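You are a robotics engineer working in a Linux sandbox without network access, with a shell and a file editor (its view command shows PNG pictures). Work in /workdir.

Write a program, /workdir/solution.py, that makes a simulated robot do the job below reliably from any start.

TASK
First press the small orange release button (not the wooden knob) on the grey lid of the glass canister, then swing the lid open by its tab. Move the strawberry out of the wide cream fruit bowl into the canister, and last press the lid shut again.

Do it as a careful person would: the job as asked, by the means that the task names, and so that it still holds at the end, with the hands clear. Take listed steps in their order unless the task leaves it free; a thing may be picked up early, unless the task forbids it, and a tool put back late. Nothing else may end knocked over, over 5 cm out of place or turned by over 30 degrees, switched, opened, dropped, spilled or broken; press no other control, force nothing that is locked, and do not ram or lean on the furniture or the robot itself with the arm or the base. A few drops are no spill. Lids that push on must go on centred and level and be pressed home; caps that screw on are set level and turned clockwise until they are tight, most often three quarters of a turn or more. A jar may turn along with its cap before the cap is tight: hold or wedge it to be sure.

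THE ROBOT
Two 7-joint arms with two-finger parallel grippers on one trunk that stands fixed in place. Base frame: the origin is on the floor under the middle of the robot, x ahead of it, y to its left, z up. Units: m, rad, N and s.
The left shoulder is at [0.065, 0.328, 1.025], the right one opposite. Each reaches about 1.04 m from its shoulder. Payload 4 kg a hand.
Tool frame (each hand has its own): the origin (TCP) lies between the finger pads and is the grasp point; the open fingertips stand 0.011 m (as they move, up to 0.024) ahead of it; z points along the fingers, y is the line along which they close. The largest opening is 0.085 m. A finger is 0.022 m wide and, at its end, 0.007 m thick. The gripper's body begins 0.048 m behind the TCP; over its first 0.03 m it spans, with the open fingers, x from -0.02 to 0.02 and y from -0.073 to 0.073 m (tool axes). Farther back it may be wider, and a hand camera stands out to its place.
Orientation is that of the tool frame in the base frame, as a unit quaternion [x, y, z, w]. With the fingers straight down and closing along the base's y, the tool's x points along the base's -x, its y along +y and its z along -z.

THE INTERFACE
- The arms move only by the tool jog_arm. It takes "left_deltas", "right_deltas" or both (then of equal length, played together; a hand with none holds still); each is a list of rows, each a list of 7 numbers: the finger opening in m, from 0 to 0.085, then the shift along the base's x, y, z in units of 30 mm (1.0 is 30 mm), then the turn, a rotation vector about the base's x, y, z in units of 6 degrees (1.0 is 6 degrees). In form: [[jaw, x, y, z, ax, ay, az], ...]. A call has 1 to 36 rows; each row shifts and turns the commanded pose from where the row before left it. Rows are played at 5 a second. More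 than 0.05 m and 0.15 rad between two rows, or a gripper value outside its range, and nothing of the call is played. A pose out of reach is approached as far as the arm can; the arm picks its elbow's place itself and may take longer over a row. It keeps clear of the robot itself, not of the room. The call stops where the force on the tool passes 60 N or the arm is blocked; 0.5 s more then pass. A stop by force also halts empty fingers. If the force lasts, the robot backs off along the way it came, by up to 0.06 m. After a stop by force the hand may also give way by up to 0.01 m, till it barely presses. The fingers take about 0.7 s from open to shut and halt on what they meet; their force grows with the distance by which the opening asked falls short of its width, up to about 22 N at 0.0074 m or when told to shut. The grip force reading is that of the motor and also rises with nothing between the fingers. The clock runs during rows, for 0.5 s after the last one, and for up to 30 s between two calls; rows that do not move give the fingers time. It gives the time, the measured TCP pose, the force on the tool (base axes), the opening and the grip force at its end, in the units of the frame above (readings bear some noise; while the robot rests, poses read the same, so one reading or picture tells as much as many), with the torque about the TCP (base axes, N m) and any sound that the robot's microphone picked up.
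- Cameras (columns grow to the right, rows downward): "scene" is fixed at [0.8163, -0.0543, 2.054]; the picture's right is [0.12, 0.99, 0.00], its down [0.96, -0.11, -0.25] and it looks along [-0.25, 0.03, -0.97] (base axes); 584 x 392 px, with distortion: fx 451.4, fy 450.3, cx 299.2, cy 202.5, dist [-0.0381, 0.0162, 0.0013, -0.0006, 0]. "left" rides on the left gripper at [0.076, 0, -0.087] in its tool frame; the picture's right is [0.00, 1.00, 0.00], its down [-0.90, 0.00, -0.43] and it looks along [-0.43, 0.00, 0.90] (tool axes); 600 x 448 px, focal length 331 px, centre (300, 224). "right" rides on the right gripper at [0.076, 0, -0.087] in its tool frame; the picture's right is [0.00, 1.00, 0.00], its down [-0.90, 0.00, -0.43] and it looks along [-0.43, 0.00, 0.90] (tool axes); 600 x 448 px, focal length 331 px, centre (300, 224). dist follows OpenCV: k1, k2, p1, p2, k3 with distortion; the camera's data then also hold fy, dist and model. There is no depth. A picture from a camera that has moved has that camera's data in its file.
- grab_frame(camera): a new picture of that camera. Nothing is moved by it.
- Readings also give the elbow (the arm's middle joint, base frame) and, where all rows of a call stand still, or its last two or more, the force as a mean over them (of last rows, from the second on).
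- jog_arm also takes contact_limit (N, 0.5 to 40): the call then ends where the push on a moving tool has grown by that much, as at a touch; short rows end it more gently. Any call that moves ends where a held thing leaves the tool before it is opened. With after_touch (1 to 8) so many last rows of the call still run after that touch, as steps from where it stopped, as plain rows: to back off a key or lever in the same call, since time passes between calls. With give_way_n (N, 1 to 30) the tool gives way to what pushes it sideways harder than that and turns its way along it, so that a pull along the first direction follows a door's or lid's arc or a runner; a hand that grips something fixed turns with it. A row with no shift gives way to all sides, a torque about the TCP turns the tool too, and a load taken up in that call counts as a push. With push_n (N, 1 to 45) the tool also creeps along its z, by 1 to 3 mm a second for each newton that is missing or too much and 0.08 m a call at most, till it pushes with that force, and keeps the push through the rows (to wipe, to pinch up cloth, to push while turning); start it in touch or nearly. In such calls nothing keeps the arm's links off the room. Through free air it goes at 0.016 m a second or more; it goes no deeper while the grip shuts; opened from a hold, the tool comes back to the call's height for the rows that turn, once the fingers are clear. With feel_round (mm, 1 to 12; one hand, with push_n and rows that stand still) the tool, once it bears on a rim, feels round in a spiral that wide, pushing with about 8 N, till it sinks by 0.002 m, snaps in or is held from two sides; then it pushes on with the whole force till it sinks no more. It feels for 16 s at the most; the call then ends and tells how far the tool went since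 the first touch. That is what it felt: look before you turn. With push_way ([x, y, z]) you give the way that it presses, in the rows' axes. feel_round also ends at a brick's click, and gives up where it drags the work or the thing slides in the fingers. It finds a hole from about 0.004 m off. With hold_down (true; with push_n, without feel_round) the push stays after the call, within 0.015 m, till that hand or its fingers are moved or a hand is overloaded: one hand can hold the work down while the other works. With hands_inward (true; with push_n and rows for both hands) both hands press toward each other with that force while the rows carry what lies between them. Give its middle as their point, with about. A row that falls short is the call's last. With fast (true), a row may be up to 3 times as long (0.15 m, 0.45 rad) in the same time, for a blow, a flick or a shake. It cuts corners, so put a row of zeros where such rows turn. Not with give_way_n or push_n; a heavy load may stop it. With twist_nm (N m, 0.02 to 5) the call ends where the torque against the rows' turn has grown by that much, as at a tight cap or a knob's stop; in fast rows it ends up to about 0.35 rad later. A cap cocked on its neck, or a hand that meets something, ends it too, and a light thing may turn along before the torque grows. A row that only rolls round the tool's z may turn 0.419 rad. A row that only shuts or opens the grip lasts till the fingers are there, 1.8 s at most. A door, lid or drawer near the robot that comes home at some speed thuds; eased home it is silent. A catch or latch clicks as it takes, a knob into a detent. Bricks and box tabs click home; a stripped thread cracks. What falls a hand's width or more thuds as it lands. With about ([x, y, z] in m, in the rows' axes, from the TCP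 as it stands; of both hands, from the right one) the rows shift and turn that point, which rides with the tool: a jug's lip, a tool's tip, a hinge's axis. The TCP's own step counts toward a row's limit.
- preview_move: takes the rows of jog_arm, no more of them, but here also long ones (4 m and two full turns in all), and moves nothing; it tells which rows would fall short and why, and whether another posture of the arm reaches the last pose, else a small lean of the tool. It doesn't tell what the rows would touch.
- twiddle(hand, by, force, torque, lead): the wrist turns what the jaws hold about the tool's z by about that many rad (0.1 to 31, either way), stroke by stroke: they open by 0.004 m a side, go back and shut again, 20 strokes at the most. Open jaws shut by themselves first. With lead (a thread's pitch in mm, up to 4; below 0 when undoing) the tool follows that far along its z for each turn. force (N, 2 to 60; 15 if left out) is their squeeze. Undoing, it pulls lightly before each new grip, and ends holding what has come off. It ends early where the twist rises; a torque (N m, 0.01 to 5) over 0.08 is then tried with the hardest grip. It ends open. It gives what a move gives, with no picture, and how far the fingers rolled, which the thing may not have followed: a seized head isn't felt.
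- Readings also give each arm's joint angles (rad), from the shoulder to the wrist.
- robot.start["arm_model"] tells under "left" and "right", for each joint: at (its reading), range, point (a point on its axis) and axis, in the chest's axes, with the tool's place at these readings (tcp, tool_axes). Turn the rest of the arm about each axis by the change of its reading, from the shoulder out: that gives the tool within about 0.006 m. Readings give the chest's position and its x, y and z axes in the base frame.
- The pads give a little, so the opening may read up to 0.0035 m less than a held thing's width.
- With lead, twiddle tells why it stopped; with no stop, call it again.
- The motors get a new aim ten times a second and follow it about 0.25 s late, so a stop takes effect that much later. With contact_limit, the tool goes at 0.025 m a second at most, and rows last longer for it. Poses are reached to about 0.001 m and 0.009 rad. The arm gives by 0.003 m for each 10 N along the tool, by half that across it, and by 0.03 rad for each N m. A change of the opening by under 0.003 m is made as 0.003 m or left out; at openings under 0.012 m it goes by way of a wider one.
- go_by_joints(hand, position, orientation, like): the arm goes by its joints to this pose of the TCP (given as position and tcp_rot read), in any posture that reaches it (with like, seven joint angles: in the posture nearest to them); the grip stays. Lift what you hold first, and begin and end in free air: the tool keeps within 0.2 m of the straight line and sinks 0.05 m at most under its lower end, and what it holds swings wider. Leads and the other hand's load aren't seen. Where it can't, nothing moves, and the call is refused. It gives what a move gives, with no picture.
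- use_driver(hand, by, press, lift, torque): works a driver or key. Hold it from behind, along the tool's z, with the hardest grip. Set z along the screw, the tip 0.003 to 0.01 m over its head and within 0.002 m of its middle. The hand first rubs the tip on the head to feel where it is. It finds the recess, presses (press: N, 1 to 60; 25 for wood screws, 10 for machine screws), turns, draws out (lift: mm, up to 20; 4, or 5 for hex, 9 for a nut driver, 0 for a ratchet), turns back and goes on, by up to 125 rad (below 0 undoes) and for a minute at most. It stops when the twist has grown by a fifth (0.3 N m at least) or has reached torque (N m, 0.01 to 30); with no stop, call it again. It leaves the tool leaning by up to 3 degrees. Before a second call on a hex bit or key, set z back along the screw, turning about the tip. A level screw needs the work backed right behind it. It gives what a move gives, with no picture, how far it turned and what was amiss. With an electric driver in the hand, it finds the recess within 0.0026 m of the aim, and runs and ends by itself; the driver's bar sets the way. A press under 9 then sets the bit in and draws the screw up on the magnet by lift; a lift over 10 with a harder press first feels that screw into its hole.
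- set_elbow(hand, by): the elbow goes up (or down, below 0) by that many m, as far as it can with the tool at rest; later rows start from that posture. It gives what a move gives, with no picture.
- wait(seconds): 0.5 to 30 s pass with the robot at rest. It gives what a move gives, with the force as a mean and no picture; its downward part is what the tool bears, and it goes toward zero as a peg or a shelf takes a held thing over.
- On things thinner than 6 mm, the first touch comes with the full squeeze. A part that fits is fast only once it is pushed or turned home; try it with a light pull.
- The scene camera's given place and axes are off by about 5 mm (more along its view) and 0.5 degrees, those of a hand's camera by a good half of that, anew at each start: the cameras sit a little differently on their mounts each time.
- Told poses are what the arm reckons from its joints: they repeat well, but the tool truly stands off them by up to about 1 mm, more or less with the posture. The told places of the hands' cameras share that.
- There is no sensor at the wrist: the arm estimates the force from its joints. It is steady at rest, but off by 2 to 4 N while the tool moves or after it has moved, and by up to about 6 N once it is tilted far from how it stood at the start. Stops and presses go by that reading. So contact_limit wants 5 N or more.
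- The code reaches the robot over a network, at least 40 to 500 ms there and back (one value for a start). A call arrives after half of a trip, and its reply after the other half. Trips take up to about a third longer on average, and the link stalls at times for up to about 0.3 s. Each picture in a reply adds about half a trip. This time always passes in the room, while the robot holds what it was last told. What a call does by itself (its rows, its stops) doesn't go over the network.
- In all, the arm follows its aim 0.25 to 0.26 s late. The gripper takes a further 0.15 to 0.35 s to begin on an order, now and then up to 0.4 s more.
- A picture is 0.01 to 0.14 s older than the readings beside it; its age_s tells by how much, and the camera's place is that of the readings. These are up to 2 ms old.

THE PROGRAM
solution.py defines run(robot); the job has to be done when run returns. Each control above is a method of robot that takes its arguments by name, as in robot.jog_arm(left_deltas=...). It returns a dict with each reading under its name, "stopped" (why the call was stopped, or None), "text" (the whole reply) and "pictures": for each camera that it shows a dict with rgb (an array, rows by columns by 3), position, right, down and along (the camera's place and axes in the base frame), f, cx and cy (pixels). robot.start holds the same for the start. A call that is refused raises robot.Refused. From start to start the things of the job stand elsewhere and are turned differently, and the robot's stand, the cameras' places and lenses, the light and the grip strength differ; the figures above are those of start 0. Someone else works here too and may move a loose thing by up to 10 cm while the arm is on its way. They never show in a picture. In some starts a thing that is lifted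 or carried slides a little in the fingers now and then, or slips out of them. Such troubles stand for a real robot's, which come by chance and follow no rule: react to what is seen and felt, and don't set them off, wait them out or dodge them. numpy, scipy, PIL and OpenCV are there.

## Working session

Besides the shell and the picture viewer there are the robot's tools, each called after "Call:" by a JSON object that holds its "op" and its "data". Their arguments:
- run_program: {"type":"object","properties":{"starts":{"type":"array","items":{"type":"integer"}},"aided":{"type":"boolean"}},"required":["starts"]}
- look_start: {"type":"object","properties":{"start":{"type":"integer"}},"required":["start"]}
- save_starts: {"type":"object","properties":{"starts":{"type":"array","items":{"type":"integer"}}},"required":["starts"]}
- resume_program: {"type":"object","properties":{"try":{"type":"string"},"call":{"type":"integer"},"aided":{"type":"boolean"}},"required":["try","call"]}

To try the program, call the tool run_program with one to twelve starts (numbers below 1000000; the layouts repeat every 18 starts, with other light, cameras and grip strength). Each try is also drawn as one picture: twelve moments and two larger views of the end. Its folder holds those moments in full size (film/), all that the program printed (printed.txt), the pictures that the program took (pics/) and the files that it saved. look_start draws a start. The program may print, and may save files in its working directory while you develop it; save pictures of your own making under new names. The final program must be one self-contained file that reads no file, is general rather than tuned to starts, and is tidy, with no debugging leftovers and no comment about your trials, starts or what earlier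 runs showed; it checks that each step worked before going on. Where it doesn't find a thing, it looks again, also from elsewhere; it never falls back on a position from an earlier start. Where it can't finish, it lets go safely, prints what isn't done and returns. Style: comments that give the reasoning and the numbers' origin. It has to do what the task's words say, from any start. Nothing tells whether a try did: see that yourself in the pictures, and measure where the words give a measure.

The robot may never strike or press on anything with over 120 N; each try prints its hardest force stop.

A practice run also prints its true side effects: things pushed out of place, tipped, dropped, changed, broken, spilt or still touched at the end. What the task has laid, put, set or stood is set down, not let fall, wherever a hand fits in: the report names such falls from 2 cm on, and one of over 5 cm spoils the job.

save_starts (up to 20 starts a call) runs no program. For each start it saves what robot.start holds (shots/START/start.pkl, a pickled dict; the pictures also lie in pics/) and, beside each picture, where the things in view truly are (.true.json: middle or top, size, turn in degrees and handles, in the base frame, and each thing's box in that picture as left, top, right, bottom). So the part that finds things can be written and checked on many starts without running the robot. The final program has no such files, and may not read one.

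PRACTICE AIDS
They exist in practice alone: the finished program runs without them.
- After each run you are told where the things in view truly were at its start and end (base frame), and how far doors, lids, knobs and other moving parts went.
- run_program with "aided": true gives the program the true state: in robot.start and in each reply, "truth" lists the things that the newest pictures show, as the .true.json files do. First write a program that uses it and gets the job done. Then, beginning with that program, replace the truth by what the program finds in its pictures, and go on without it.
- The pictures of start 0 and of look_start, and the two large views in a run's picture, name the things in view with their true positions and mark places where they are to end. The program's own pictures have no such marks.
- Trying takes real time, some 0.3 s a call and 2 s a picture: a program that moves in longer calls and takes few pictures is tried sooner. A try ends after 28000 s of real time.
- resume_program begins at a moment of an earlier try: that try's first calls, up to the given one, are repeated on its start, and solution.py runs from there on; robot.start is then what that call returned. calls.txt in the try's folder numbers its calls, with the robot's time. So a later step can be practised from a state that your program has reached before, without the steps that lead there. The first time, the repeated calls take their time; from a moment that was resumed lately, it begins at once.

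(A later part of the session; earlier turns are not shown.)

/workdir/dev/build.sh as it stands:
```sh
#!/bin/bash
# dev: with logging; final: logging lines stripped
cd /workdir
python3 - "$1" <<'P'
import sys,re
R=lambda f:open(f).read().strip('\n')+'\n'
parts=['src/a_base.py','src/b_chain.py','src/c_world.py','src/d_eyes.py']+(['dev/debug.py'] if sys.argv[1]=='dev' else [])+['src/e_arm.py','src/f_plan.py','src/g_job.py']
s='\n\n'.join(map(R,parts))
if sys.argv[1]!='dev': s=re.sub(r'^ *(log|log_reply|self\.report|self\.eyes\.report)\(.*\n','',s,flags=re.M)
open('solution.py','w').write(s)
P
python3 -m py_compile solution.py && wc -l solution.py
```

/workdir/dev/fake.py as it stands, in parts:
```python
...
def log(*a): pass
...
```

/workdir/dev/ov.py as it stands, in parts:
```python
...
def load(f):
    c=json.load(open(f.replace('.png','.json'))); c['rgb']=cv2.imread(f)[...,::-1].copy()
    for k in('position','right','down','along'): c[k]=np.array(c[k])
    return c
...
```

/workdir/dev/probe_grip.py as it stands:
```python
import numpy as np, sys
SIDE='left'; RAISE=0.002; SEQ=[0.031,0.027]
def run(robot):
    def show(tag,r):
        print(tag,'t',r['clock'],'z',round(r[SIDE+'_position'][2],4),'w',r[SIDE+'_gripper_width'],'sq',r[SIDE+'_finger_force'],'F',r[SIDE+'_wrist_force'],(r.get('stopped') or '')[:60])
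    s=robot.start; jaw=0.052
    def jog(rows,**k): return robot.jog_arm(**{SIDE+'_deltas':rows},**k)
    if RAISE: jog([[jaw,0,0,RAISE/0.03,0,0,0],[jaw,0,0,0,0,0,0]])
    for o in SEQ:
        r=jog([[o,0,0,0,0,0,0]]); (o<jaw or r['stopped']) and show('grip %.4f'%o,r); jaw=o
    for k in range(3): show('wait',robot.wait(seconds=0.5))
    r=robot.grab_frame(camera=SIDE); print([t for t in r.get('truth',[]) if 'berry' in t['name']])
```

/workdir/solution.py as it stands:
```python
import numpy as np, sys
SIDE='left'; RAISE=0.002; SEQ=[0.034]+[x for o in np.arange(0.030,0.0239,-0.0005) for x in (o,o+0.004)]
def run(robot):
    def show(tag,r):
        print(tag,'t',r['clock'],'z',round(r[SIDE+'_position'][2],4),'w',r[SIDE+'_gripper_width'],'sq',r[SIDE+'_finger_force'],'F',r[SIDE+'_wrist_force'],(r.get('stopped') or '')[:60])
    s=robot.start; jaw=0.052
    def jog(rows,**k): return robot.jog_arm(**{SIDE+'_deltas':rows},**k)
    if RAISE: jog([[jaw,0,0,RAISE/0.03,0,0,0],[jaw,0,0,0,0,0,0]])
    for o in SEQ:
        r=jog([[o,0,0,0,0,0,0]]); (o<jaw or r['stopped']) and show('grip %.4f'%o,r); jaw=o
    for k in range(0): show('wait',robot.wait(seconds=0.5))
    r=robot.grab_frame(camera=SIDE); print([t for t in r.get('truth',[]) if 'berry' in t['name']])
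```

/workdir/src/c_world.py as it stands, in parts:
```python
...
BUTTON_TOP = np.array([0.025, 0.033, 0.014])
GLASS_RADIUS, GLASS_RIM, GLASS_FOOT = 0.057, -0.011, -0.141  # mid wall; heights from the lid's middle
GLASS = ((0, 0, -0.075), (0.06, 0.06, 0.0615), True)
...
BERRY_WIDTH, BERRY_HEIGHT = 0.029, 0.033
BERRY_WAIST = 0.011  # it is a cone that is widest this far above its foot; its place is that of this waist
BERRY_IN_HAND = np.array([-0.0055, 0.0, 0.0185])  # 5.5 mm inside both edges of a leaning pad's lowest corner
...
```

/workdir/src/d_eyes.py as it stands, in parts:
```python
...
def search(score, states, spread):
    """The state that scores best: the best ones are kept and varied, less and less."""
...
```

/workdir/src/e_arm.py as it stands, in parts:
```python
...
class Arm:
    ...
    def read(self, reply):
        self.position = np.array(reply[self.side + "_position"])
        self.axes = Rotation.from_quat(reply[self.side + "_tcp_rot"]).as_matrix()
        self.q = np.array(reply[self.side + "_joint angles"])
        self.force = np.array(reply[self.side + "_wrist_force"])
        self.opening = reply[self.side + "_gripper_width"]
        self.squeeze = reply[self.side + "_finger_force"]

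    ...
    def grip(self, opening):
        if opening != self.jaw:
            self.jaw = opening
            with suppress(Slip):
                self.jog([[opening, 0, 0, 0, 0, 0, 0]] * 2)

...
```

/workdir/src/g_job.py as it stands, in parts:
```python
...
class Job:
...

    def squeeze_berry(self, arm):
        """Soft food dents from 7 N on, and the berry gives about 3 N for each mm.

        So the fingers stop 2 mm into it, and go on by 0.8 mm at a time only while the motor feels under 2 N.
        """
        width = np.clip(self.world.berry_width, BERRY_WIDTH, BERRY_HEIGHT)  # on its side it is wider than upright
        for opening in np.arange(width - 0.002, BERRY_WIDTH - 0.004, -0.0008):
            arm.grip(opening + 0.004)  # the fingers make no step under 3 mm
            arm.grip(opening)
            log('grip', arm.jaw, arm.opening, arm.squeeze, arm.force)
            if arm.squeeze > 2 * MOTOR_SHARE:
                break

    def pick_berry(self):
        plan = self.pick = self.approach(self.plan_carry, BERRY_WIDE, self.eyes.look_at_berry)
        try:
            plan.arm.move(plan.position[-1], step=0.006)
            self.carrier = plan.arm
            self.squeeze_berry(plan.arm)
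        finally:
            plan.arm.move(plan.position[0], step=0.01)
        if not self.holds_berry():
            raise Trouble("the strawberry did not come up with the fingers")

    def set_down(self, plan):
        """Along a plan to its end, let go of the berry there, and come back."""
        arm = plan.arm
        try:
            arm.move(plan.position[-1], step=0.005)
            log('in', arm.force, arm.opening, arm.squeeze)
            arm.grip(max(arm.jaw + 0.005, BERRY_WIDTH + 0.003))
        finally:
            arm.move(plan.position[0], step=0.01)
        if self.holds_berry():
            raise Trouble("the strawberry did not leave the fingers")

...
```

Call:
{"op": "resume_program", "data": {"try": "024_start307", "call": 113, "aided": true}}

```text
start 307: the program ran to its end; ended at 212 s after 29 calls; force stops 0; side effects: berry broken; picture: runs/029_start307/film.png
truly, at the start (base frame, m): canister vent button middle [0.562, -0.011, 1.067], slid to -0.0 (shut 0.0, open 0.003); canister lid middle [0.522, -0.015, 1.055], turned to -0.0 degrees (shut 0.0, open 100.0); hulled strawberry middle [0.834, 0.15, 0.936], turned -90.0 degrees; vacuum canister middle [0.521, -0.014, 0.979], turned 41.0 degrees; canister pump middle [0.511, -0.003, 1.115], slid to -0.0 (shut 0.0, open 0.028)
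truly, at the end (base frame, m): canister lid middle [0.472, 0.042, 1.12], turned to 96.3 degrees (shut 0.0, open 100.0); hulled strawberry middle [0.834, 0.149, 0.936], turned -91.0 degrees; vacuum canister middle [0.521, -0.014, 0.979], turned 41.0 degrees; stoneware fruit bowl middle [0.894, 0.15, 0.948], turned -90.0 degrees; canister pump middle [0.434, 0.086, 1.097], slid to -0.0 (shut 0.0, open 0.028)
truly, parts that move: canister vent button slides from 0 (shut) to 3 (open) mm: -0 at the start, -0 to -0 on the way, -0 at the end; canister lid turns from 0 (shut) to 100 (open) degrees: -0 at the start, -0 to 96.3 on the way, 96.3 at the end; canister pump slides from 0 (shut) to 28 (open) mm: -0 at the start, -0 to -0 on the way, -0 at the end
grip 0.0340 t 180.0 z 0.9503 w 0.0344 sq 0.1 F [-1.0, -0.1, -0.1] 
grip 0.0300 t 181.2 z 0.9503 w 0.0304 sq 0.1 F [-1.1, -0.1, -0.1] 
grip 0.0295 t 183.7 z 0.9503 w 0.0292 sq 0.0 F [-1.0, 0.0, -0.1] 
grip 0.0290 t 186.1 z 0.9503 w 0.0292 sq 0.1 F [-1.2, -0.1, -0.2] 
grip 0.0285 t 188.4 z 0.9503 w 0.0284 sq 0.2 F [-1.1, -0.1, 0.0] 
grip 0.0280 t 190.6 z 0.9503 w 0.0284 sq 0.5 F [-1.1, 0.1, -0.1] 
grip 0.0275 t 193.1 z 0.9503 w 0.028 sq 0.8 F [-1.0, -0.2, -0.2] 
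grip 0.0270 t 195.4 z 0.9503 w 0.0276 sq 2.4 F [-1.2, -0.1, 0.1] 
grip 0.0265 t 197.7 z 0.9504 w 0.0272 sq 4.4 F [-1.2, -0.1, 0.1] 
grip 0.0260 t 199.9 z 0.9505 w 0.0272 sq 3.3 F [-1.0, 0.1, -0.2] 
grip 0.0255 t 202.9 z 0.9506 w 0.0256 sq 28.1 F [-1.4, 0.1, 0.1] 
grip 0.0250 t 205.1 z 0.9507 w 0.026 sq 4.5 F [-1.2, 0.0, 0.1] 
grip 0.0245 t 208.5 z 0.9505 w 0.0244 sq 0.0 F [-0.1, 0.3, 1.1] 
grip 0.0240 t 210.2 z 0.9505 w 0.0248 sq 0.6 F [-0.1, 0.4, 0.9] 
[{'name': 'hulled strawberry', 'centre': [0.834, 0.149, 0.936], 'size': [0.029, 0.029, 0.033], 'yaw': -91.0, 'tilt': 0, 'foot_top_z': [0.92, 0.953]}]
```

```bash
cd /workdir && sed "s/SIDE='left'; RAISE=0.002; SEQ=.*/SIDE='right'; RAISE=0.0; SEQ=[0.035]+[x for o in np.arange(0.031,0.0249,-0.0004) for x in (o,o+0.004)]/" dev/probe_grip.py | sed 's/for k in range(3)/for k in range(0)/' > solution.py; sed -n 100,108p runs/024_start311/calls.txt
```

```text
100 153.8 s grab_frame
101 154.1 s grab_frame
102 156.5 s jog_arm
103 157.9 s jog_arm
104 159.4 s jog_arm
105 160.9 s jog_arm
106 163.0 s jog_arm
107 164.1 s jog_arm
108 165.3 s jog_arm
```

Call:
{"op": "resume_program", "data": {"try": "024_start311", "call": 102, "aided": true}}

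```text
start 311: the program ran to its end; ended at 197 s after 34 calls; force stops 0; side effects: none; picture: runs/030_start311/film.png
truly, at the start (base frame, m): canister vent button middle [0.681, 0.061, 1.067], slid to -0.0 (shut 0.0, open 0.003); canister lid middle [0.64, 0.068, 1.055], turned to -0.0 degrees (shut 0.0, open 100.0); hulled strawberry middle [0.87, -0.049, 0.936], turned -135.0 degrees; vacuum canister middle [0.64, 0.069, 0.979], turned 27.0 degrees; canister pump middle [0.633, 0.082, 1.115], slid to -0.0 (shut 0.0, open 0.028)
truly, at the end (base frame, m): canister lid middle [0.606, 0.134, 1.12], turned to 95.6 degrees (shut 0.0, open 100.0); hulled strawberry middle [0.871, -0.05, 0.936], turned -135.0 degrees; vacuum canister middle [0.641, 0.068, 0.979], turned 27.0 degrees; stoneware fruit bowl middle [0.913, -0.091, 0.948], turned -135.0 degrees; canister pump middle [0.58, 0.186, 1.098], slid to -0.0 (shut 0.0, open 0.028); island top drawer middle [0.791, -0.175, 0.783], slid to 0.0 (shut 0.0, open 0.44)
truly, parts that move: canister vent button slides from 0 (shut) to 3 (open) mm: -0 at the start, -0 to 3 on the way, -0 at the end; canister lid turns from 0 (shut) to 100 (open) degrees: -0 at the start, -0 to 95.6 on the way, 95.6 at the end; canister pump slides from 0 (shut) to 28 (open) mm: -0 at the start, -0 to -0 on the way, -0 at the end; island top drawer slides from 0 (shut) to 440 (open) mm: 0 at the start, 0 to 0 on the way, 0 at the end; island middle drawer slides from 0 (shut) to 440 (open) mm: 0 at the start, 0 to 0 on the way, 0 at the end
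grip 0.0350 t 157.7 z 0.9481 w 0.0347 sq 0.1 F [-0.6, -0.3, 1.0] 
grip 0.0310 t 159.1 z 0.948 w 0.0307 sq 0.0 F [-0.6, -0.3, 1.1] 
grip 0.0306 t 161.6 z 0.948 w 0.0307 sq 0.1 F [-0.5, -0.4, 1.0] 
grip 0.0302 t 164.2 z 0.948 w 0.0301 sq 0.0 F [-0.6, -0.3, 1.1] 
grip 0.0298 t 166.4 z 0.948 w 0.0301 sq 0.0 F [-0.6, -0.4, 1.1] 
grip 0.0294 t 168.5 z 0.948 w 0.0301 sq 0.0 F [-0.5, -0.3, 1.0] 
grip 0.0290 t 171.1 z 0.948 w 0.0288 sq 0.1 F [-0.6, -0.3, 1.0] 
grip 0.0286 t 173.3 z 0.948 w 0.0288 sq 0.1 F [-0.6, -0.4, 1.0] 
grip 0.0282 t 175.9 z 0.948 w 0.0285 sq 0.9 F [-0.6, -0.4, 1.1] 
grip 0.0278 t 178.3 z 0.948 w 0.0285 sq 0.4 F [-0.6, -0.4, 1.0] 
grip 0.0274 t 180.9 z 0.9481 w 0.0279 sq 1.7 F [-0.7, -0.4, 1.1] 
grip 0.0270 t 183.2 z 0.9481 w 0.0276 sq 2.0 F [-0.6, -0.4, 1.1] 
grip 0.0266 t 185.8 z 0.9481 w 0.0276 sq 3.7 F [-0.7, -0.5, 1.0] 
grip 0.0262 t 188.2 z 0.9481 w 0.0276 sq 3.5 F [-0.7, -0.4, 1.1] 
grip 0.0258 t 190.7 z 0.9481 w 0.0276 sq 4.0 F [-0.5, -0.4, 1.2] 
grip 0.0254 t 193.2 z 0.9481 w 0.0273 sq 5.5 F [-0.5, -0.4, 1.0] 
grip 0.0250 t 195.8 z 0.9482 w 0.0273 sq 5.0 F [-0.5, -0.5, 1.2] 
[{'name': 'hulled strawberry', 'centre': [0.871, -0.05, 0.936], 'size': [0.029, 0.029, 0.033], 'yaw': -135.0, 'tilt': 0, 'foot_top_z': [0.92, 0.953]}]
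```

```bash
cd /workdir && cat > dev/probe_grip.py <<'P'
import numpy as np, sys
SIDE='right'; RAISE=0.0; ROWS=2
SEQ=[x for o in (30,29,28.2,27.6) for x in (o+4,o)]+[31.6,26.8]*8+[36,26.8]*4+[52,26.8]*4
def run(robot):
    s=robot.start; jaw=52; t=s['clock']; out=[]
    def jog(rows,**k): return robot.jog_arm(**{SIDE+'_deltas':rows},**k)
    if RAISE: jog([[jaw/1000,0,0,RAISE/0.03,0,0,0],[jaw/1000,0,0,0,0,0,0]])
    for o in SEQ:
        r=jog([[o/1000,0,0,0,0,0,0]]*ROWS)
        if o<jaw and o<31 or r['stopped']: out.append('%g>%g: %.1f %.1fN %.1fs%s'%(jaw,o,1000*r[SIDE+'_gripper_width'],r[SIDE+'_finger_force'],r['clock']-t,' STOP' if r['stopped'] else ''))
        jaw=o; t=r['clock']
        if r[SIDE+'_finger_force']>10 or r['stopped']: break
    print(' | '.join(out))
P
cp dev/probe_grip.py solution.py
```

```text
(no output)
```

Call:
{"op": "resume_program", "data": {"try": "024_start311", "call": 102}}

```text
start 311: the program ran to its end; ended at 176 s after 14 calls; force stops 0; side effects: berry broken; picture: runs/031_start311/film.png
truly, at the start (base frame, m): canister vent button middle [0.681, 0.061, 1.067], slid to -0.0 (shut 0.0, open 0.003); canister lid middle [0.64, 0.068, 1.055], turned to -0.0 degrees (shut 0.0, open 100.0); hulled strawberry middle [0.87, -0.049, 0.936], turned -135.0 degrees; vacuum canister middle [0.64, 0.069, 0.979], turned 27.0 degrees; canister pump middle [0.633, 0.082, 1.115], slid to -0.0 (shut 0.0, open 0.028)
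truly, at the end (base frame, m): canister vent button middle [0.629, 0.162, 1.143], slid to -0.0 (shut 0.0, open 0.003); canister lid middle [0.606, 0.134, 1.12], turned to 95.6 degrees (shut 0.0, open 100.0); hulled strawberry middle [0.871, -0.05, 0.936], turned -135.0 degrees; vacuum canister middle [0.641, 0.068, 0.979], turned 27.0 degrees; stoneware fruit bowl middle [0.913, -0.091, 0.948], turned -135.0 degrees; canister pump middle [0.58, 0.186, 1.098], slid to -0.0 (shut 0.0, open 0.028); island top drawer middle [0.791, -0.175, 0.783], slid to 0.0 (shut 0.0, open 0.44)
truly, parts that move: canister vent button slides from 0 (shut) to 3 (open) mm: -0 at the start, -0 to -0 on the way, -0 at the end; canister lid turns from 0 (shut) to 100 (open) degrees: -0 at the start, -0 to 95.6 on the way, 95.6 at the end; canister pump slides from 0 (shut) to 28 (open) mm: -0 at the start, -0 to -0 on the way, -0 at the end; island top drawer slides from 0 (shut) to 440 (open) mm: 0 at the start, 0 to 0 on the way, 0 at the end
34>30: 30.1 0.0N 1.6s | 33>29: 28.8 0.1N 1.6s | 32.2>28.2: 28.5 0.8N 1.5s | 31.6>27.6: 27.9 2.1N 1.4s | 31.6>26.8: 27.6 2.8N 1.2s | 31.6>26.8: 27.6 3.8N 1.5s | 31.6>26.8: 27.3 0.1N 2.3s STOP
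```

```bash
cd /workdir && sed 's/^SEQ=.*/SEQ=[x for o in (30,29,28.2) for x in (o+4,o)]+[31.0,27.6]*25+[30.6,27.2]*25+[30.2,26.8]*15+[29.8,26.4]*10/; s/ROWS=2/ROWS=1/' dev/probe_grip.py | sed "s/out.append(.*/out.append('%g:%.1f%s'%(o,r[SIDE+'_finger_force'],' STOP' if r['stopped'] else ''))/; s/' | '.join/' '.join/" > solution.py
```

```text
(no output)
```

Call:
{"op": "resume_program", "data": {"try": "024_start311", "call": 102}}

```text
start 311: the program ran to its end; ended at 250 s after 70 calls; force stops 0; side effects: berry broken; picture: runs/032_start311/film.png
truly, at the start (base frame, m): canister vent button middle [0.681, 0.061, 1.067], slid to -0.0 (shut 0.0, open 0.003); canister lid middle [0.64, 0.068, 1.055], turned to -0.0 degrees (shut 0.0, open 100.0); hulled strawberry middle [0.87, -0.049, 0.936], turned -135.0 degrees; vacuum canister middle [0.64, 0.069, 0.979], turned 27.0 degrees; canister pump middle [0.633, 0.082, 1.115], slid to -0.0 (shut 0.0, open 0.028)
truly, at the end (base frame, m): canister vent button middle [0.629, 0.162, 1.143], slid to -0.0 (shut 0.0, open 0.003); canister lid middle [0.606, 0.134, 1.12], turned to 95.6 degrees (shut 0.0, open 100.0); hulled strawberry middle [0.872, -0.05, 0.937], turned -136.0 degrees; vacuum canister middle [0.641, 0.068, 0.979], turned 27.0 degrees; stoneware fruit bowl middle [0.913, -0.091, 0.948], turned -135.0 degrees; canister pump middle [0.58, 0.186, 1.098], slid to -0.0 (shut 0.0, open 0.028); island top drawer middle [0.791, -0.175, 0.783], slid to 0.0 (shut 0.0, open 0.44)
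truly, parts that move: canister vent button slides from 0 (shut) to 3 (open) mm: -0 at the start, -0 to -0 on the way, -0 at the end; canister lid turns from 0 (shut) to 100 (open) degrees: -0 at the start, -0 to 95.6 on the way, 95.6 at the end; canister pump slides from 0 (shut) to 28 (open) mm: -0 at the start, -0 to -0 on the way, -0 at the end; island top drawer slides from 0 (shut) to 440 (open) mm: 0 at the start, 0 to 0 on the way, 0 at the end
30:0.0 29:0.1 28.2:0.8 27.6:0.8 27.6:1.8 27.6:1.6 27.6:0.3 27.6:1.7 27.6:0.9 27.6:0.7 27.6:1.3 27.6:1.7 27.6:0.8 27.6:2.2 27.6:0.8 27.6:0.8 27.6:2.2 27.6:1.7 27.6:1.2 27.6:1.7 27.6:1.3 27.6:0.6 27.6:2.2 27.6:1.6 27.6:0.8 27.6:1.9 27.6:1.8 27.6:0.6 27.2:2.2 27.2:2.7 27.2:1.3 27.2:2.4 27.2:8.3 27.2:2.4 27.2:17.4
```

```bash
cd /workdir && cat > dev/probe_grip.py <<'P'
import numpy as np, sys
SIDE='right'
SEQ=[30,29]+[28.6]*12+[28.3]*15+[28.0]*40+[27.8]*60+[27.6]*60+[27.4]*40+[27.2]*30
def run(robot):
    out=[]
    def jog(o): return robot.jog_arm(**{SIDE+'_deltas':[[o/1000,0,0,0,0,0,0]]})
    for o in SEQ:
        a=jog(o+3.4); r=jog(o); w=robot.wait(seconds=0.5)
        out.append((o,1000*a[SIDE+'_gripper_width'],1000*r[SIDE+'_gripper_width'],r[SIDE+'_finger_force'],1000*w[SIDE+'_gripper_width'],w[SIDE+'_finger_force'],r['clock']-a['clock']))
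        if max(out[-1][3],out[-1][5])>12 or r['stopped'] or w['stopped']: break
    out=np.array(out); np.save('cycles.npy',out)
    for o in np.unique(out[:,0])[::-1]:
        x=out[out[:,0]==o]; print(o,len(x),'sq',np.percentile(x[:,5],[0,25,50,75,100]).round(1),'w',x[:,4].min().round(1),x[:,4].max().round(1))
    print(out[-2:].round(1))
P
cp dev/probe_grip.py solution.py
```

```text
(no output)
```

Call:
{"op": "resume_program", "data": {"try": "024_start311", "call": 102}}

```text
start 311: the program ran to its end; ended at 1144 s after 777 calls; force stops 0; side effects: none; picture: runs/033_start311/film.png
truly, at the start (base frame, m): canister vent button middle [0.681, 0.061, 1.067], slid to -0.0 (shut 0.0, open 0.003); canister lid middle [0.64, 0.068, 1.055], turned to -0.0 degrees (shut 0.0, open 100.0); hulled strawberry middle [0.87, -0.049, 0.936], turned -135.0 degrees; vacuum canister middle [0.64, 0.069, 0.979], turned 27.0 degrees; canister pump middle [0.633, 0.082, 1.115], slid to -0.0 (shut 0.0, open 0.028)
truly, at the end (base frame, m): canister vent button middle [0.629, 0.162, 1.143], slid to -0.0 (shut 0.0, open 0.003); canister lid middle [0.606, 0.134, 1.12], turned to 95.6 degrees (shut 0.0, open 100.0); hulled strawberry middle [0.873, -0.049, 0.936], turned -137.0 degrees; vacuum canister middle [0.641, 0.068, 0.979], turned 27.0 degrees; stoneware fruit bowl middle [0.913, -0.091, 0.948], turned -135.0 degrees; canister pump middle [0.58, 0.186, 1.098], slid to -0.0 (shut 0.0, open 0.028); island top drawer middle [0.791, -0.175, 0.783], slid to 0.0 (shut 0.0, open 0.44)
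truly, parts that move: canister vent button slides from 0 (shut) to 3 (open) mm: -0 at the start, -0 to -0 on the way, -0 at the end; canister lid turns from 0 (shut) to 100 (open) degrees: -0 at the start, -0 to 95.6 on the way, 95.6 at the end; canister pump slides from 0 (shut) to 28 (open) mm: -0 at the start, -0 to -0 on the way, -0 at the end; island top drawer slides from 0 (shut) to 440 (open) mm: 0 at the start, 0 to 0 on the way, 0 at the end
30.0 1 sq [0. 0. 0. 0. 0.] w 30.1 30.1
29.0 1 sq [0. 0. 0. 0. 0.] w 28.8 28.8
28.6 12 sq [0.  0.  0.1 0.1 0.1] w 28.8 28.8
28.3 15 sq [0.  0.  0.1 0.2 1.4] w 28.5 28.8
28.0 40 sq [0.1 0.6 0.8 1.2 2. ] w 27.9 28.8
27.8 60 sq [0.1 0.6 1.  1.3 2.2] w 27.9 28.5
27.6 60 sq [0.1 0.9 1.3 1.5 2.3] w 27.9 28.5
27.4 40 sq [0.1 1.  1.5 2.  2.9] w 27.6 28.5
27.2 30 sq [0.  0.  0.  0.1 2.3] w 27.3 31.3
[[27.2 31.3 27.3  0.  27.3  0.   1.3]
 [27.2 31.3 27.3  0.  27.3  0.1  1.4]]
```

```bash
cd /workdir && ls runs/033_start311 && python3 -c "
import numpy as np
np.set_printoptions(linewidth=200,suppress=True,precision=1)
a=np.load('runs/033_start311/cycles.npy'); print(len(a)); print(a[215:].round(1))
import collections
print(collections.Counter(a[:,6].round(1)))
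"
```

```text
calls.txt
cycles.npy
film
film.png
printed.txt
solution.py
259
[[27.4 31.3 27.6  1.9 27.6  2.   1.4]
 [27.4 30.4 27.9  0.5 27.9  1.5  1.4]
 [27.4 30.7 28.5  0.7 28.5  1.4  1.3]
 [27.4 31.3 27.9  1.9 27.9  2.6  1.4]
 [27.4 30.7 27.9  1.3 27.9  0.8  1.4]
 [27.4 30.7 28.5  1.  28.5  1.   1.4]
 [27.4 31.3 27.9  1.5 27.9  1.5  1.3]
 [27.4 30.7 27.9  1.5 27.9  1.5  1.4]
 [27.4 30.7 28.5  0.7 28.5  0.9  1.3]
 [27.4 31.3 27.9  1.3 27.9  1.5  1.3]
 [27.4 30.4 27.9  1.4 27.9  0.6  1.4]
 [27.4 30.7 28.5  0.5 28.5  0.9  1.3]
 [27.4 31.3 27.9  1.4 27.9  1.8  1.3]
 [27.4 30.4 27.9  1.4 27.9  1.   1.3]
 [27.2 30.7 27.6  2.4 27.6  2.3  1.3]
 [27.2 30.4 27.9  1.1 31.3  0.1  1.3]
 [27.2 31.3 27.3  0.1 27.3  0.   1.3]
 [27.2 31.3 27.3  0.1 27.3  0.   1.4]
 [27.2 31.3 27.3  0.1 27.3  0.   1.3]
 [27.2 31.3 27.3  0.1 27.3  0.   1.3]
 [27.2 31.3 27.3  0.  27.3  0.   1.4]
 [27.2 31.3 27.3  0.2 27.3  0.1  1.4]
 [27.2 31.3 27.3  0.1 27.3  0.   1.3]
 [27.2 31.3 27.3  0.1 27.3  0.1  1.3]
 [27.2 31.3 27.3  0.1 27.3  0.1  1.3]
 [27.2 31.3 27.3  0.1 27.3  0.   1.3]
 [27.2 31.3 27.3  0.1 27.3  0.   1.3]
 [27.2 31.3 27.3  0.  27.3  0.   1.3]
 [27.2 31.3 27.3  0.1 27.3  0.1  1.3]
 [27.2 31.3 27.3  0.  27.3  0.2  1.3]
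 [27.2 31.3 27.3  0.1 27.3  0.   1.3]
 [27.2 31.3 27.3  0.  27.3  0.   1.4]
 [27.2 31.3 27.3  0.  27.3  0.2  1.4]
 [27.2 31.3 27.3  0.2 27.3  0.   1.3]
 [27.2 31.3 27.3  0.  27.3  0.   1.3]
 [27.2 31.3 27.3  0.1 27.3  0.2  1.3]
 [27.2 31.3 27.3  0.1 27.3  0.1  1.3]
 [27.2 31.3 27.3  0.  27.3  0.1  1.3]
 [27.2 31.3 27.3  0.1 27.3  0.1  1.3]
 [27.2 31.3 27.3  0.2 27.3  0.1  1.4]
 [27.2 31.3 27.3  0.1 27.3  0.   1.3]
 [27.2 31.3 27.3  0.  27.3  0.   1.3]
 [27.2 31.3 27.3  0.  27.3  0.   1.3]
 [27.2 31.3 27.3  0.  27.3  0.1  1.4]]
Counter({np.float64(1.3): 168, np.float64(1.4): 89, np.float64(1.5): 2})
```

```bash
cd /workdir && python3 -c "
import numpy as np
np.set_printoptions(linewidth=200,suppress=True,precision=2)
a=np.load('runs/033_start311/cycles.npy')[:231]
for o in np.unique(a[:,0])[::-1]:
    x=a[a[:,0]==o]; m=(x[:,3]+x[:,5])/2
    print(o,len(x),'P(r>=.3)',(x[:,3]>=.3).mean().round(2),'P(r>=.7)',(x[:,3]>=.7).mean().round(2),'P(r>=1)',(x[:,3]>=1).mean().round(2),'P(m>=1)',(m>=1).mean().round(2),'mean',m.mean().round(2),'sd diff',np.std(x[:,3]-x[:,5]).round(2))
for w in np.unique(a[:,4].round(1)):
    x=a[a[:,4].round(1)==w]; print(w,len(x),x[:,[3,5]].mean().round(2),x[:,[3,5]].mean(1).std().round(2))
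"
cat > dev/probe_grip.py <<'P'
import numpy as np, sys
SIDE='right'
def run(robot):
    def jog(*os): 
        r=robot.jog_arm(**{SIDE+'_deltas':[[o/1000,0,0,0,0,0,0] for o in os]}); return r
    def f(r): return '%.1f/%.1f'%(1000*r[SIDE+'_gripper_width'],r[SIDE+'_finger_force'])
    for o in (30,29,28.4): jog(o+3.5,o)
    for d in (0.3,0.5,0.7,0.9,1.1,1.4,1.8):
        out=[]
        for k in range(3):
            a=jog(31.2,27.7); b=jog(27.7+d); c=robot.wait(seconds=2); out.append(' '.join(map(f,(a,b,c))))
        print(d,' | '.join(out))
P
cp dev/probe_grip.py solution.py
```

```text
30.0 1 P(r>=.3) 0.0 P(r>=.7) 0.0 P(r>=1) 0.0 P(m>=1) 0.0 mean 0.0 sd diff 0.0
29.0 1 P(r>=.3) 0.0 P(r>=.7) 0.0 P(r>=1) 0.0 P(m>=1) 0.0 mean 0.05 sd diff 0.0
28.6 12 P(r>=.3) 0.0 P(r>=.7) 0.0 P(r>=1) 0.0 P(m>=1) 0.0 mean 0.06 sd diff 0.07
28.3 15 P(r>=.3) 0.27 P(r>=.7) 0.13 P(r>=1) 0.07 P(m>=1) 0.13 mean 0.29 sd diff 0.22
28.0 40 P(r>=.3) 0.92 P(r>=.7) 0.6 P(r>=1) 0.38 P(m>=1) 0.3 mean 0.88 sd diff 0.41
27.8 60 P(r>=.3) 0.95 P(r>=.7) 0.7 P(r>=1) 0.47 P(m>=1) 0.42 mean 0.96 sd diff 0.43
27.6 60 P(r>=.3) 0.98 P(r>=.7) 0.9 P(r>=1) 0.62 P(m>=1) 0.67 mean 1.23 sd diff 0.44
27.4 40 P(r>=.3) 1.0 P(r>=.7) 0.9 P(r>=1) 0.78 P(m>=1) 0.82 mean 1.45 sd diff 0.43
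27.2 2 P(r>=.3) 1.0 P(r>=.7) 1.0 P(r>=1) 1.0 P(m>=1) 0.5 mean 1.48 sd diff 0.45
27.6 7 2.26 0.29
27.9 92 1.47 0.36
28.5 101 0.75 0.26
28.8 29 0.18 0.27
30.1 1 0.0 0.0
31.3 1 0.6 0.0
```

Call:
{"op": "resume_program", "data": {"try": "024_start311", "call": 102}}

```text
start 311: the program ran to its end; ended at 267 s after 66 calls; force stops 0; side effects: berry is still touched; picture: runs/034_start311/film.png
truly, at the start (base frame, m): canister vent button middle [0.681, 0.061, 1.067], slid to -0.0 (shut 0.0, open 0.003); canister lid middle [0.64, 0.068, 1.055], turned to -0.0 degrees (shut 0.0, open 100.0); hulled strawberry middle [0.87, -0.049, 0.936], turned -135.0 degrees; vacuum canister middle [0.64, 0.069, 0.979], turned 27.0 degrees; canister pump middle [0.633, 0.082, 1.115], slid to -0.0 (shut 0.0, open 0.028)
truly, at the end (base frame, m): canister vent button middle [0.629, 0.162, 1.143], slid to -0.0 (shut 0.0, open 0.003); canister lid middle [0.606, 0.134, 1.12], turned to 95.6 degrees (shut 0.0, open 100.0); hulled strawberry middle [0.871, -0.05, 0.937], turned -135.0 degrees; vacuum canister middle [0.641, 0.068, 0.979], turned 27.0 degrees; stoneware fruit bowl middle [0.913, -0.091, 0.948], turned -135.0 degrees; canister pump middle [0.58, 0.186, 1.098], slid to -0.0 (shut 0.0, open 0.028); island top drawer middle [0.791, -0.175, 0.783], slid to 0.0 (shut 0.0, open 0.44)
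truly, parts that move: canister vent button slides from 0 (shut) to 3 (open) mm: -0 at the start, -0 to -0 on the way, -0 at the end; canister lid turns from 0 (shut) to 100 (open) degrees: -0 at the start, -0 to 95.6 on the way, 95.6 at the end; canister pump slides from 0 (shut) to 28 (open) mm: -0 at the start, -0 to -0 on the way, -0 at the end; island top drawer slides from 0 (shut) to 440 (open) mm: 0 at the start, 0 to 0 on the way, 0 at the end
0.3 28.5/0.7 28.5/1.5 28.5/1.0 | 27.9/1.7 27.9/2.0 27.9/1.9 | 28.5/0.9 28.5/1.7 28.5/1.4
0.5 28.5/0.9 28.5/0.3 28.5/0.8 | 27.9/1.3 27.9/1.1 27.9/1.1 | 28.5/0.9 28.5/0.6 28.5/0.4
0.7 27.9/1.2 27.9/1.4 27.9/2.4 | 27.9/1.1 27.9/1.4 27.9/1.9 | 28.5/1.2 28.5/1.1 28.5/0.6
0.9 28.5/0.9 28.5/0.7 28.5/0.5 | 27.9/1.8 27.9/1.5 27.9/2.0 | 28.5/0.8 28.5/1.2 28.5/1.0
1.1 28.5/0.5 28.5/0.5 28.5/0.7 | 27.9/1.6 27.9/1.7 27.9/2.2 | 28.5/1.3 28.5/0.9 28.5/1.4
1.4 27.9/1.9 27.9/1.8 27.9/1.4 | 27.9/1.3 28.5/1.7 28.5/1.8 | 28.5/1.1 28.5/0.7 28.5/0.8
1.8 28.5/1.1 28.5/0.8 28.5/0.7 | 27.9/1.3 27.9/1.1 27.9/1.2 | 28.5/0.7 28.5/0.5 28.5/0.7
```

View /workdir/runs/033_start311/film.png

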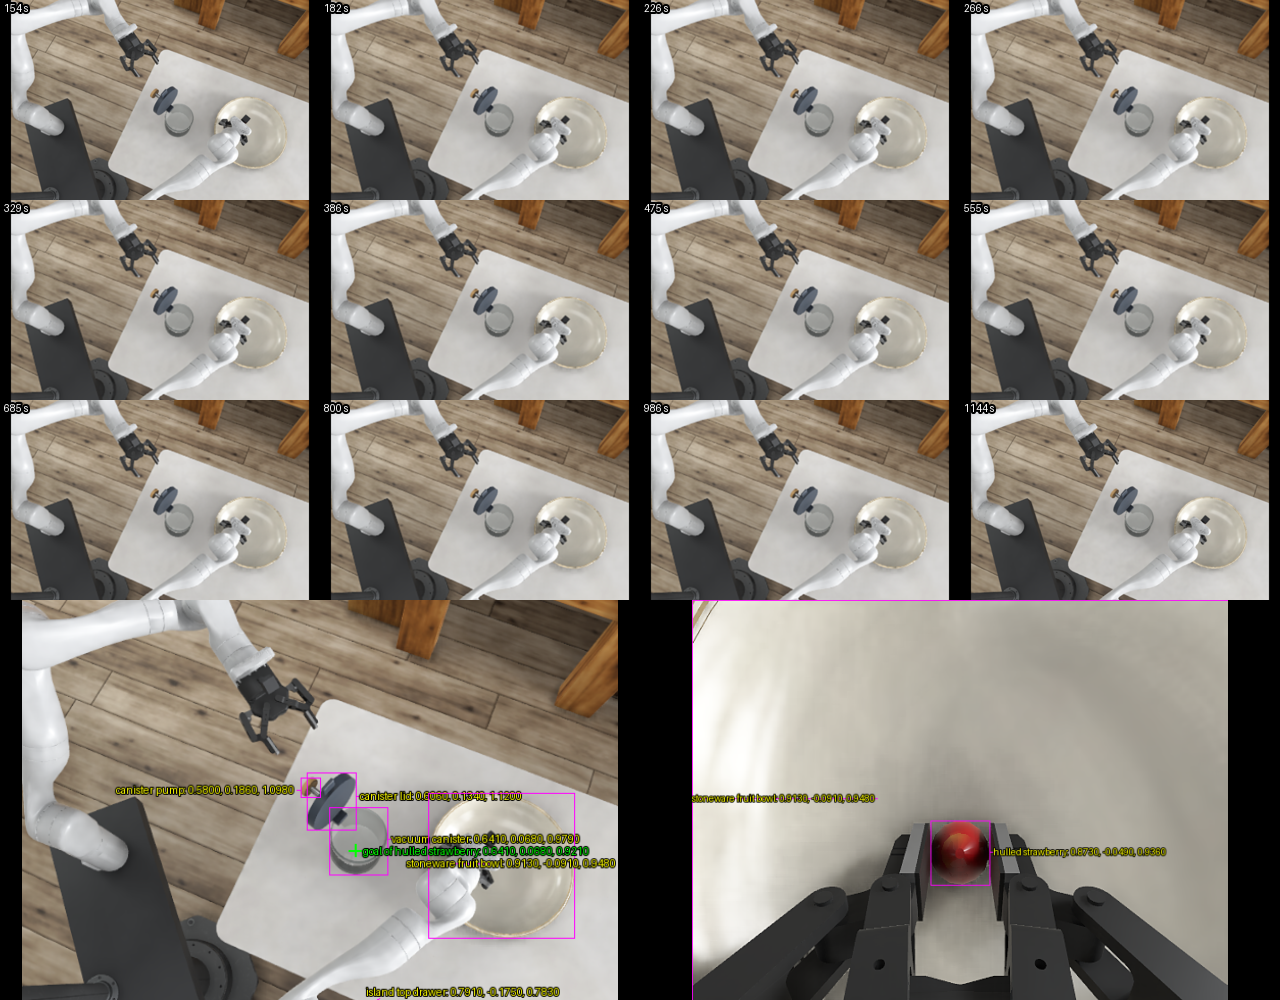

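```bash
cd /workdir && cat > dev/probe_grip.py <<'P'
import numpy as np, sys
SIDE='right'
SEQ=[30,29,28.4,27.8]+[27.2]*25+[26.8]*25+[26.4]*15
def run(robot):
    out=[]
    def jog(*os): return robot.jog_arm(**{SIDE+'_deltas':[[o/1000,0,0,0,0,0,0] for o in os]})
    for o in SEQ:
        r=jog(o+3.6,o,o+1.2); w=robot.wait(seconds=1)
        out.append((o,1000*r[SIDE+'_gripper_width'],r[SIDE+'_finger_force'],1000*w[SIDE+'_gripper_width'],w[SIDE+'_finger_force']))
        if max(out[-1][2],out[-1][4])>7 or r['stopped'] or w['stopped'] or (o<27.5 and out[-1][4]<0.2): break
    out=np.array(out)
    for o in np.unique(out[:,0])[::-1]:
        x=out[out[:,0]==o]; print(o,len(x),'sq',np.percentile(x[:,4],[0,25,50,75,100]).round(1),'w',x[:,3].min().round(1),x[:,3].max().round(1))
    print(out[-2:].round(1),r['stopped'])
P
cp dev/probe_grip.py solution.py
```

```text
(no output)
```

Call:
{"op": "resume_program", "data": {"try": "024_start311", "call": 102}}

```text
start 311: the program ran to its end; ended at 257 s after 58 calls; force stops 0; side effects: none; picture: runs/035_start311/film.png
truly, at the start (base frame, m): canister vent button middle [0.681, 0.061, 1.067], slid to -0.0 (shut 0.0, open 0.003); canister lid middle [0.64, 0.068, 1.055], turned to -0.0 degrees (shut 0.0, open 100.0); hulled strawberry middle [0.87, -0.049, 0.936], turned -135.0 degrees; vacuum canister middle [0.64, 0.069, 0.979], turned 27.0 degrees; canister pump middle [0.633, 0.082, 1.115], slid to -0.0 (shut 0.0, open 0.028)
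truly, at the end (base frame, m): canister vent button middle [0.629, 0.162, 1.143], slid to -0.0 (shut 0.0, open 0.003); canister lid middle [0.606, 0.134, 1.12], turned to 95.6 degrees (shut 0.0, open 100.0); hulled strawberry middle [0.871, -0.05, 0.936], turned -135.0 degrees; vacuum canister middle [0.641, 0.068, 0.979], turned 27.0 degrees; stoneware fruit bowl middle [0.913, -0.091, 0.948], turned -135.0 degrees; canister pump middle [0.58, 0.186, 1.098], slid to -0.0 (shut 0.0, open 0.028); island top drawer middle [0.791, -0.175, 0.783], slid to 0.0 (shut 0.0, open 0.44)
truly, parts that move: canister vent button slides from 0 (shut) to 3 (open) mm: -0 at the start, -0 to -0 on the way, -0 at the end; canister lid turns from 0 (shut) to 100 (open) degrees: -0 at the start, -0 to 95.6 on the way, 95.6 at the end; canister pump slides from 0 (shut) to 28 (open) mm: -0 at the start, -0 to -0 on the way, -0 at the end; island top drawer slides from 0 (shut) to 440 (open) mm: 0 at the start, 0 to 0 on the way, 0 at the end
30.0 1 sq [0. 0. 0. 0. 0.] w 30.1 30.1
29.0 1 sq [0.1 0.1 0.1 0.1 0.1] w 30.1 30.1
28.4 1 sq [0. 0. 0. 0. 0.] w 30.1 30.1
27.8 1 sq [2.6 2.6 2.6 2.6 2.6] w 27.6 27.6
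27.2 25 sq [0.1 0.8 1.3 1.8 2.3] w 27.9 29.5
[[27.2 28.5  1.  28.5  0.6]
 [27.2 29.5  0.  29.5  0.1]] None
```

```bash
cd /workdir && python3 - <<'P'
import glob,re,numpy as np
z=[]
for f in sorted(glob.glob('runs/0[12][0-9]_start*/log.txt')):
    if int(f[5:8])<17: continue
    L=[l for l in open(f) if l.startswith('  S berry') and 'ERR' in l]
    if L:
        m=re.search(r'ERR \[([^\]]*)\]',L[0]); z.append(float(m.group(1).split()[2]))
print(np.sort(z), np.mean(z), np.std(z))
P
python3 - <<'P'
import json,glob
t=json.load(open(sorted(glob.glob('/workdir/shots/100/pics/*scene.true.json'))[0]))
for x in (t if isinstance(t,list) else t.get('things',t)):
    print(x)
P
```

```text
[-3.  -2.6 -2.5 -2.4 -2.4 -2.1 -2.1 -2.  -2.  -1.9 -1.8 -1.8 -1.7 -1.6
 -1.4 -1.4 -1.1 -1.  -1.  -0.9 -0.9 -0.8 -0.7 -0.6 -0.5 -0.5] -1.5653846153846156 0.7048962322390808
{'name': 'canister vent button', 'centre': [0.618, -0.152, 1.067], 'handles': [[0.618, -0.152, 1.069]], 'moves': 'slides', 'axis': [0.0, 0.0, -1.0], 'now': -0.0, 'shut_open': [0.0, 0.003], 'box': [254, 163, 262, 172]}
{'name': 'canister lid', 'centre': [0.654, -0.133, 1.055], 'handles': [[0.585, -0.1, 1.055]], 'moves': 'turns', 'axis': [0.43, 0.9, 0.0], 'pivot': [0.714, -0.161, 1.053], 'now': -0.0, 'shut_open': [0.0, 100.0], 'box': [211, 154, 290, 218]}
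{'name': 'hulled strawberry', 'centre': [0.737, 0.171, 0.936], 'size': [0.029, 0.029, 0.033], 'yaw': -45.0, 'tilt': 0, 'foot_top_z': [0.92, 0.953], 'box': [277, 329, 291, 343]}
{'name': 'vacuum canister', 'centre': [0.655, -0.133, 0.979], 'size': [0.12, 0.118, 0.13], 'yaw': -116.0, 'tilt': 0, 'foot_top_z': [0.914, 1.044], 'box': [236, 192, 280, 222]}
{'name': 'canister pump', 'centre': [0.668, -0.139, 1.115], 'handles': [[0.668, -0.139, 1.121]], 'moves': 'slides', 'axis': [0.0, 0.0, -1.0], 'now': -0.0, 'shut_open': [0.0, 0.028], 'box': [223, 169, 246, 192]}
```

```bash
cd /workdir && python3 - <<'P'
import re
def sub(f,a,b):
    s=open(f).read(); assert s.count(a)==1,(f,a,s.count(a)); open(f,'w').write(s.replace(a,b))
s=open('src/g_job.py').read()
a=s.index('    def squeeze_berry'); b=s.index('    def pick_berry')
s=s[:a]+'''    def squeeze_berry(self, arm):
        """Feel for the berry in very small steps, and stop at a squeeze of 1 N: eight times its weight.

        Soft food dents from 7 N on, and these jaws go to 20 N once they are asked a millimetre under a thing's
        width. No picture tells the width between the pads that well.
        """
        opening = np.clip(self.world.berry_width, BERRY_WIDTH, BERRY_HEIGHT) + 0.0025  # on its side it is wider
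        while opening > BERRY_WIDTH - 0.005:
            arm.grip(opening + 0.0035)  # the fingers make no step under 3 mm
            arm.grip(opening)
            log('grip', round(1000 * arm.jaw, 1), arm.opening, arm.squeeze, arm.force)
            if arm.squeeze >= 1.0:
                return
            opening -= 0.0001 if arm.squeeze >= 0.3 else 0.0003  # empty fingers read up to 0.2 N

'''+s[b:]
open('src/g_job.py','w').write(s)
sub('src/g_job.py','max(arm.jaw + 0.005, BERRY_WIDTH + 0.003)','max(arm.jaw + 0.004, BERRY_WIDTH + 0.003)')
sub('src/c_world.py','0.057, -0.011, -0.141','0.057, -0.011, -0.1395')
sub('src/c_world.py','BERRY_WAIST = 0.011 ','BERRY_WAIST = 0.0095 ')
P
dev/build.sh dev; awk 'length>120 {print FILENAME": "FNR": "length}' src/*.py; python3 dev/fake.py 'range(0,18)' 2>&1 | tail -20 | cut -c1-200
```

```text
1374 solution.py
src/d_eyes.py: 35: 122
src/d_eyes.py: 103: 122
src/d_eyes.py: 181: 124
src/d_eyes.py: 182: 124
src/d_eyes.py: 295: 121
src/d_eyes.py: 357: 178
src/f_plan.py: 46: 123
src/f_plan.py: 88: 121
src/f_plan.py: 100: 131
src/g_job.py: 87: 122
src/g_job.py: 136: 189
Trouble: the strawberry did not come up with the fingers.
8 ok hops 42 carry: aside 0.011 high 0.113 length 0.08
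Trouble: the strawberry did not come up with the fingers.
9 ok hops 62 carry: aside 0.025 high 0.109 length 0.08
Trouble: the strawberry did not come up with the fingers.
10 ok hops 52 carry: aside 0.006 high 0.113 length 0.08
Trouble: the strawberry did not come up with the fingers.
11 ok hops 60 carry: aside 0.014 high 0.112 length 0.08
Trouble: the strawberry did not come up with the fingers.
12 ok hops 61 carry: aside 0.016 high 0.110 length 0.08
Trouble: the strawberry did not come up with the fingers.
13 ok hops 49 carry: aside 0.004 high 0.113 length 0.08
Trouble: the strawberry did not come up with the fingers.
14 ok hops 53 carry: aside 0.004 high 0.113 length 0.08
Trouble: the strawberry did not come up with the fingers.
15 ok hops 61 carry: aside 0.021 high 0.106 length 0.08
Trouble: the strawberry did not come up with the fingers.
16 ok hops 44 carry: aside 0.007 high 0.112 length 0.08
Trouble: the strawberry did not come up with the fingers.
17 ok hops 52 carry: aside 0.016 high 0.112 length 0.08
```

```bash
cd /workdir && cat dev/fake.py
```

```text
# kinematic dry run of the whole job with true places
import sys,pickle,time,json,glob
for f in ('a_base','b_chain','c_world','d_eyes','e_arm','f_plan','g_job'): exec(open(f'/workdir/src/{f}.py').read())
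np.set_printoptions(precision=3,suppress=True,linewidth=220)
def log(*a): pass
def truth_world(T):
    w=World(); lid=T['canister lid']; ax=np.array(lid['axis'])
    u=np.cross(UP,ax); w.yaw=np.arctan2(u[1],u[0]); w.angle=rad(lid['now'])
    w.centre=np.array(lid['centre'])-lid_frame(np.zeros(3),w.yaw,w.angle)[0]
    b=T['hulled strawberry']
    w.berry=np.array(b['centre']); a=rad(b['yaw']+90); w.bowl=w.berry[:2]+0.06*np.array([np.cos(a),np.sin(a)])
    w.berry[2]=w.floor(w.berry)+BERRY_WAIST
    return w
def dry(s,change=None):
    st=pickle.load(open(f'/workdir/shots/{s}/start.pkl','rb'))
    T={t['name']:t for t in json.load(open(f'/workdir/shots/{s}/pics/000_scene.true.json'))['things']}
    job=Job(SimpleNamespace(start=st)); w=job.world; w.__dict__.update(truth_world(T).__dict__)
    if change: change(w)
    path=[]; berry0=w.berry.copy(); hops=[0]
    def call(arm,method,**k):
        if method=='go_by_joints':
            qs=np.linspace(arm.q,k['like'],10); hops[0]+=1
        else:
            rows=np.array(k[arm.side+'_deltas']); P=arm.position+np.cumsum(rows[:,1:4]*0.03,0); R=[arm.axes]
            for r in rows: R.append(Rotation.from_rotvec(r[4:]*rad(6)).as_matrix()@R[-1])
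            qs,miss=arm.chain.follow(arm.q,P,np.array(R[1:])); arm.opening=arm.jaw; arm.squeeze=1.5
            if miss>0.003 or arm.chain.margin(qs).min()<0: print('   JOG SHORT',miss,arm.chain.margin(qs).min())
            if 'push_n' in k: arm.clicks+=1; w.angle=0.0
        if arm is job.carrier: path.extend(arm.chain.forward(qs)[0])
        arm.q=qs[-1]; arm.position,arm.axes=arm.chain.forward(arm.q)[:2]
    Arm.call=call
    e=job.eyes; e.look_at_canister=lambda:None; e.look_at_berry=lambda:None
    def in_hand(arm):
        if arm.jaw>0.03: w.berry=np.append(w.centre[:2],0.93); return False
        return True
    e.berry_in_hand=in_hand
    Job.lift_tab=lambda s,plan:s.swing(plan,rad(7),rad(2))
    def survey(tries):
        for roll, back in ((rad(60), 0.3), (rad(-60), 0.18), (0.0, 0.18)):
            for arm in job.arms: job.watch(arm, best_roll=roll * arm.chain.outward, best_back=back)
    ok=all(job.attempt(step) for step in (survey,job.press_button,job.open_lid,job.move_berry,job.shut_lid)); job.finish()
    out=f'{s} {"ok" if ok else "FAILED"} hops {hops[0]}'
    if path:
        p=np.array(path); a,b=berry0[:2],w.centre[:2]; t=np.clip((p[:,:2]-a)@(b-a)/((b-a)@(b-a)),0,1)
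        out+=f' carry: aside {np.linalg.norm(p[:,:2]-a-t[:,None]*(b-a),axis=1).max():.3f} high {p[:,2].max()-w.counter:.3f} length {np.linalg.norm(np.diff(p,axis=0),axis=1).sum():.2f}'
    print(out,flush=True); return ok
if __name__=='__main__':
    for s in eval(sys.argv[1]): dry(s)
```

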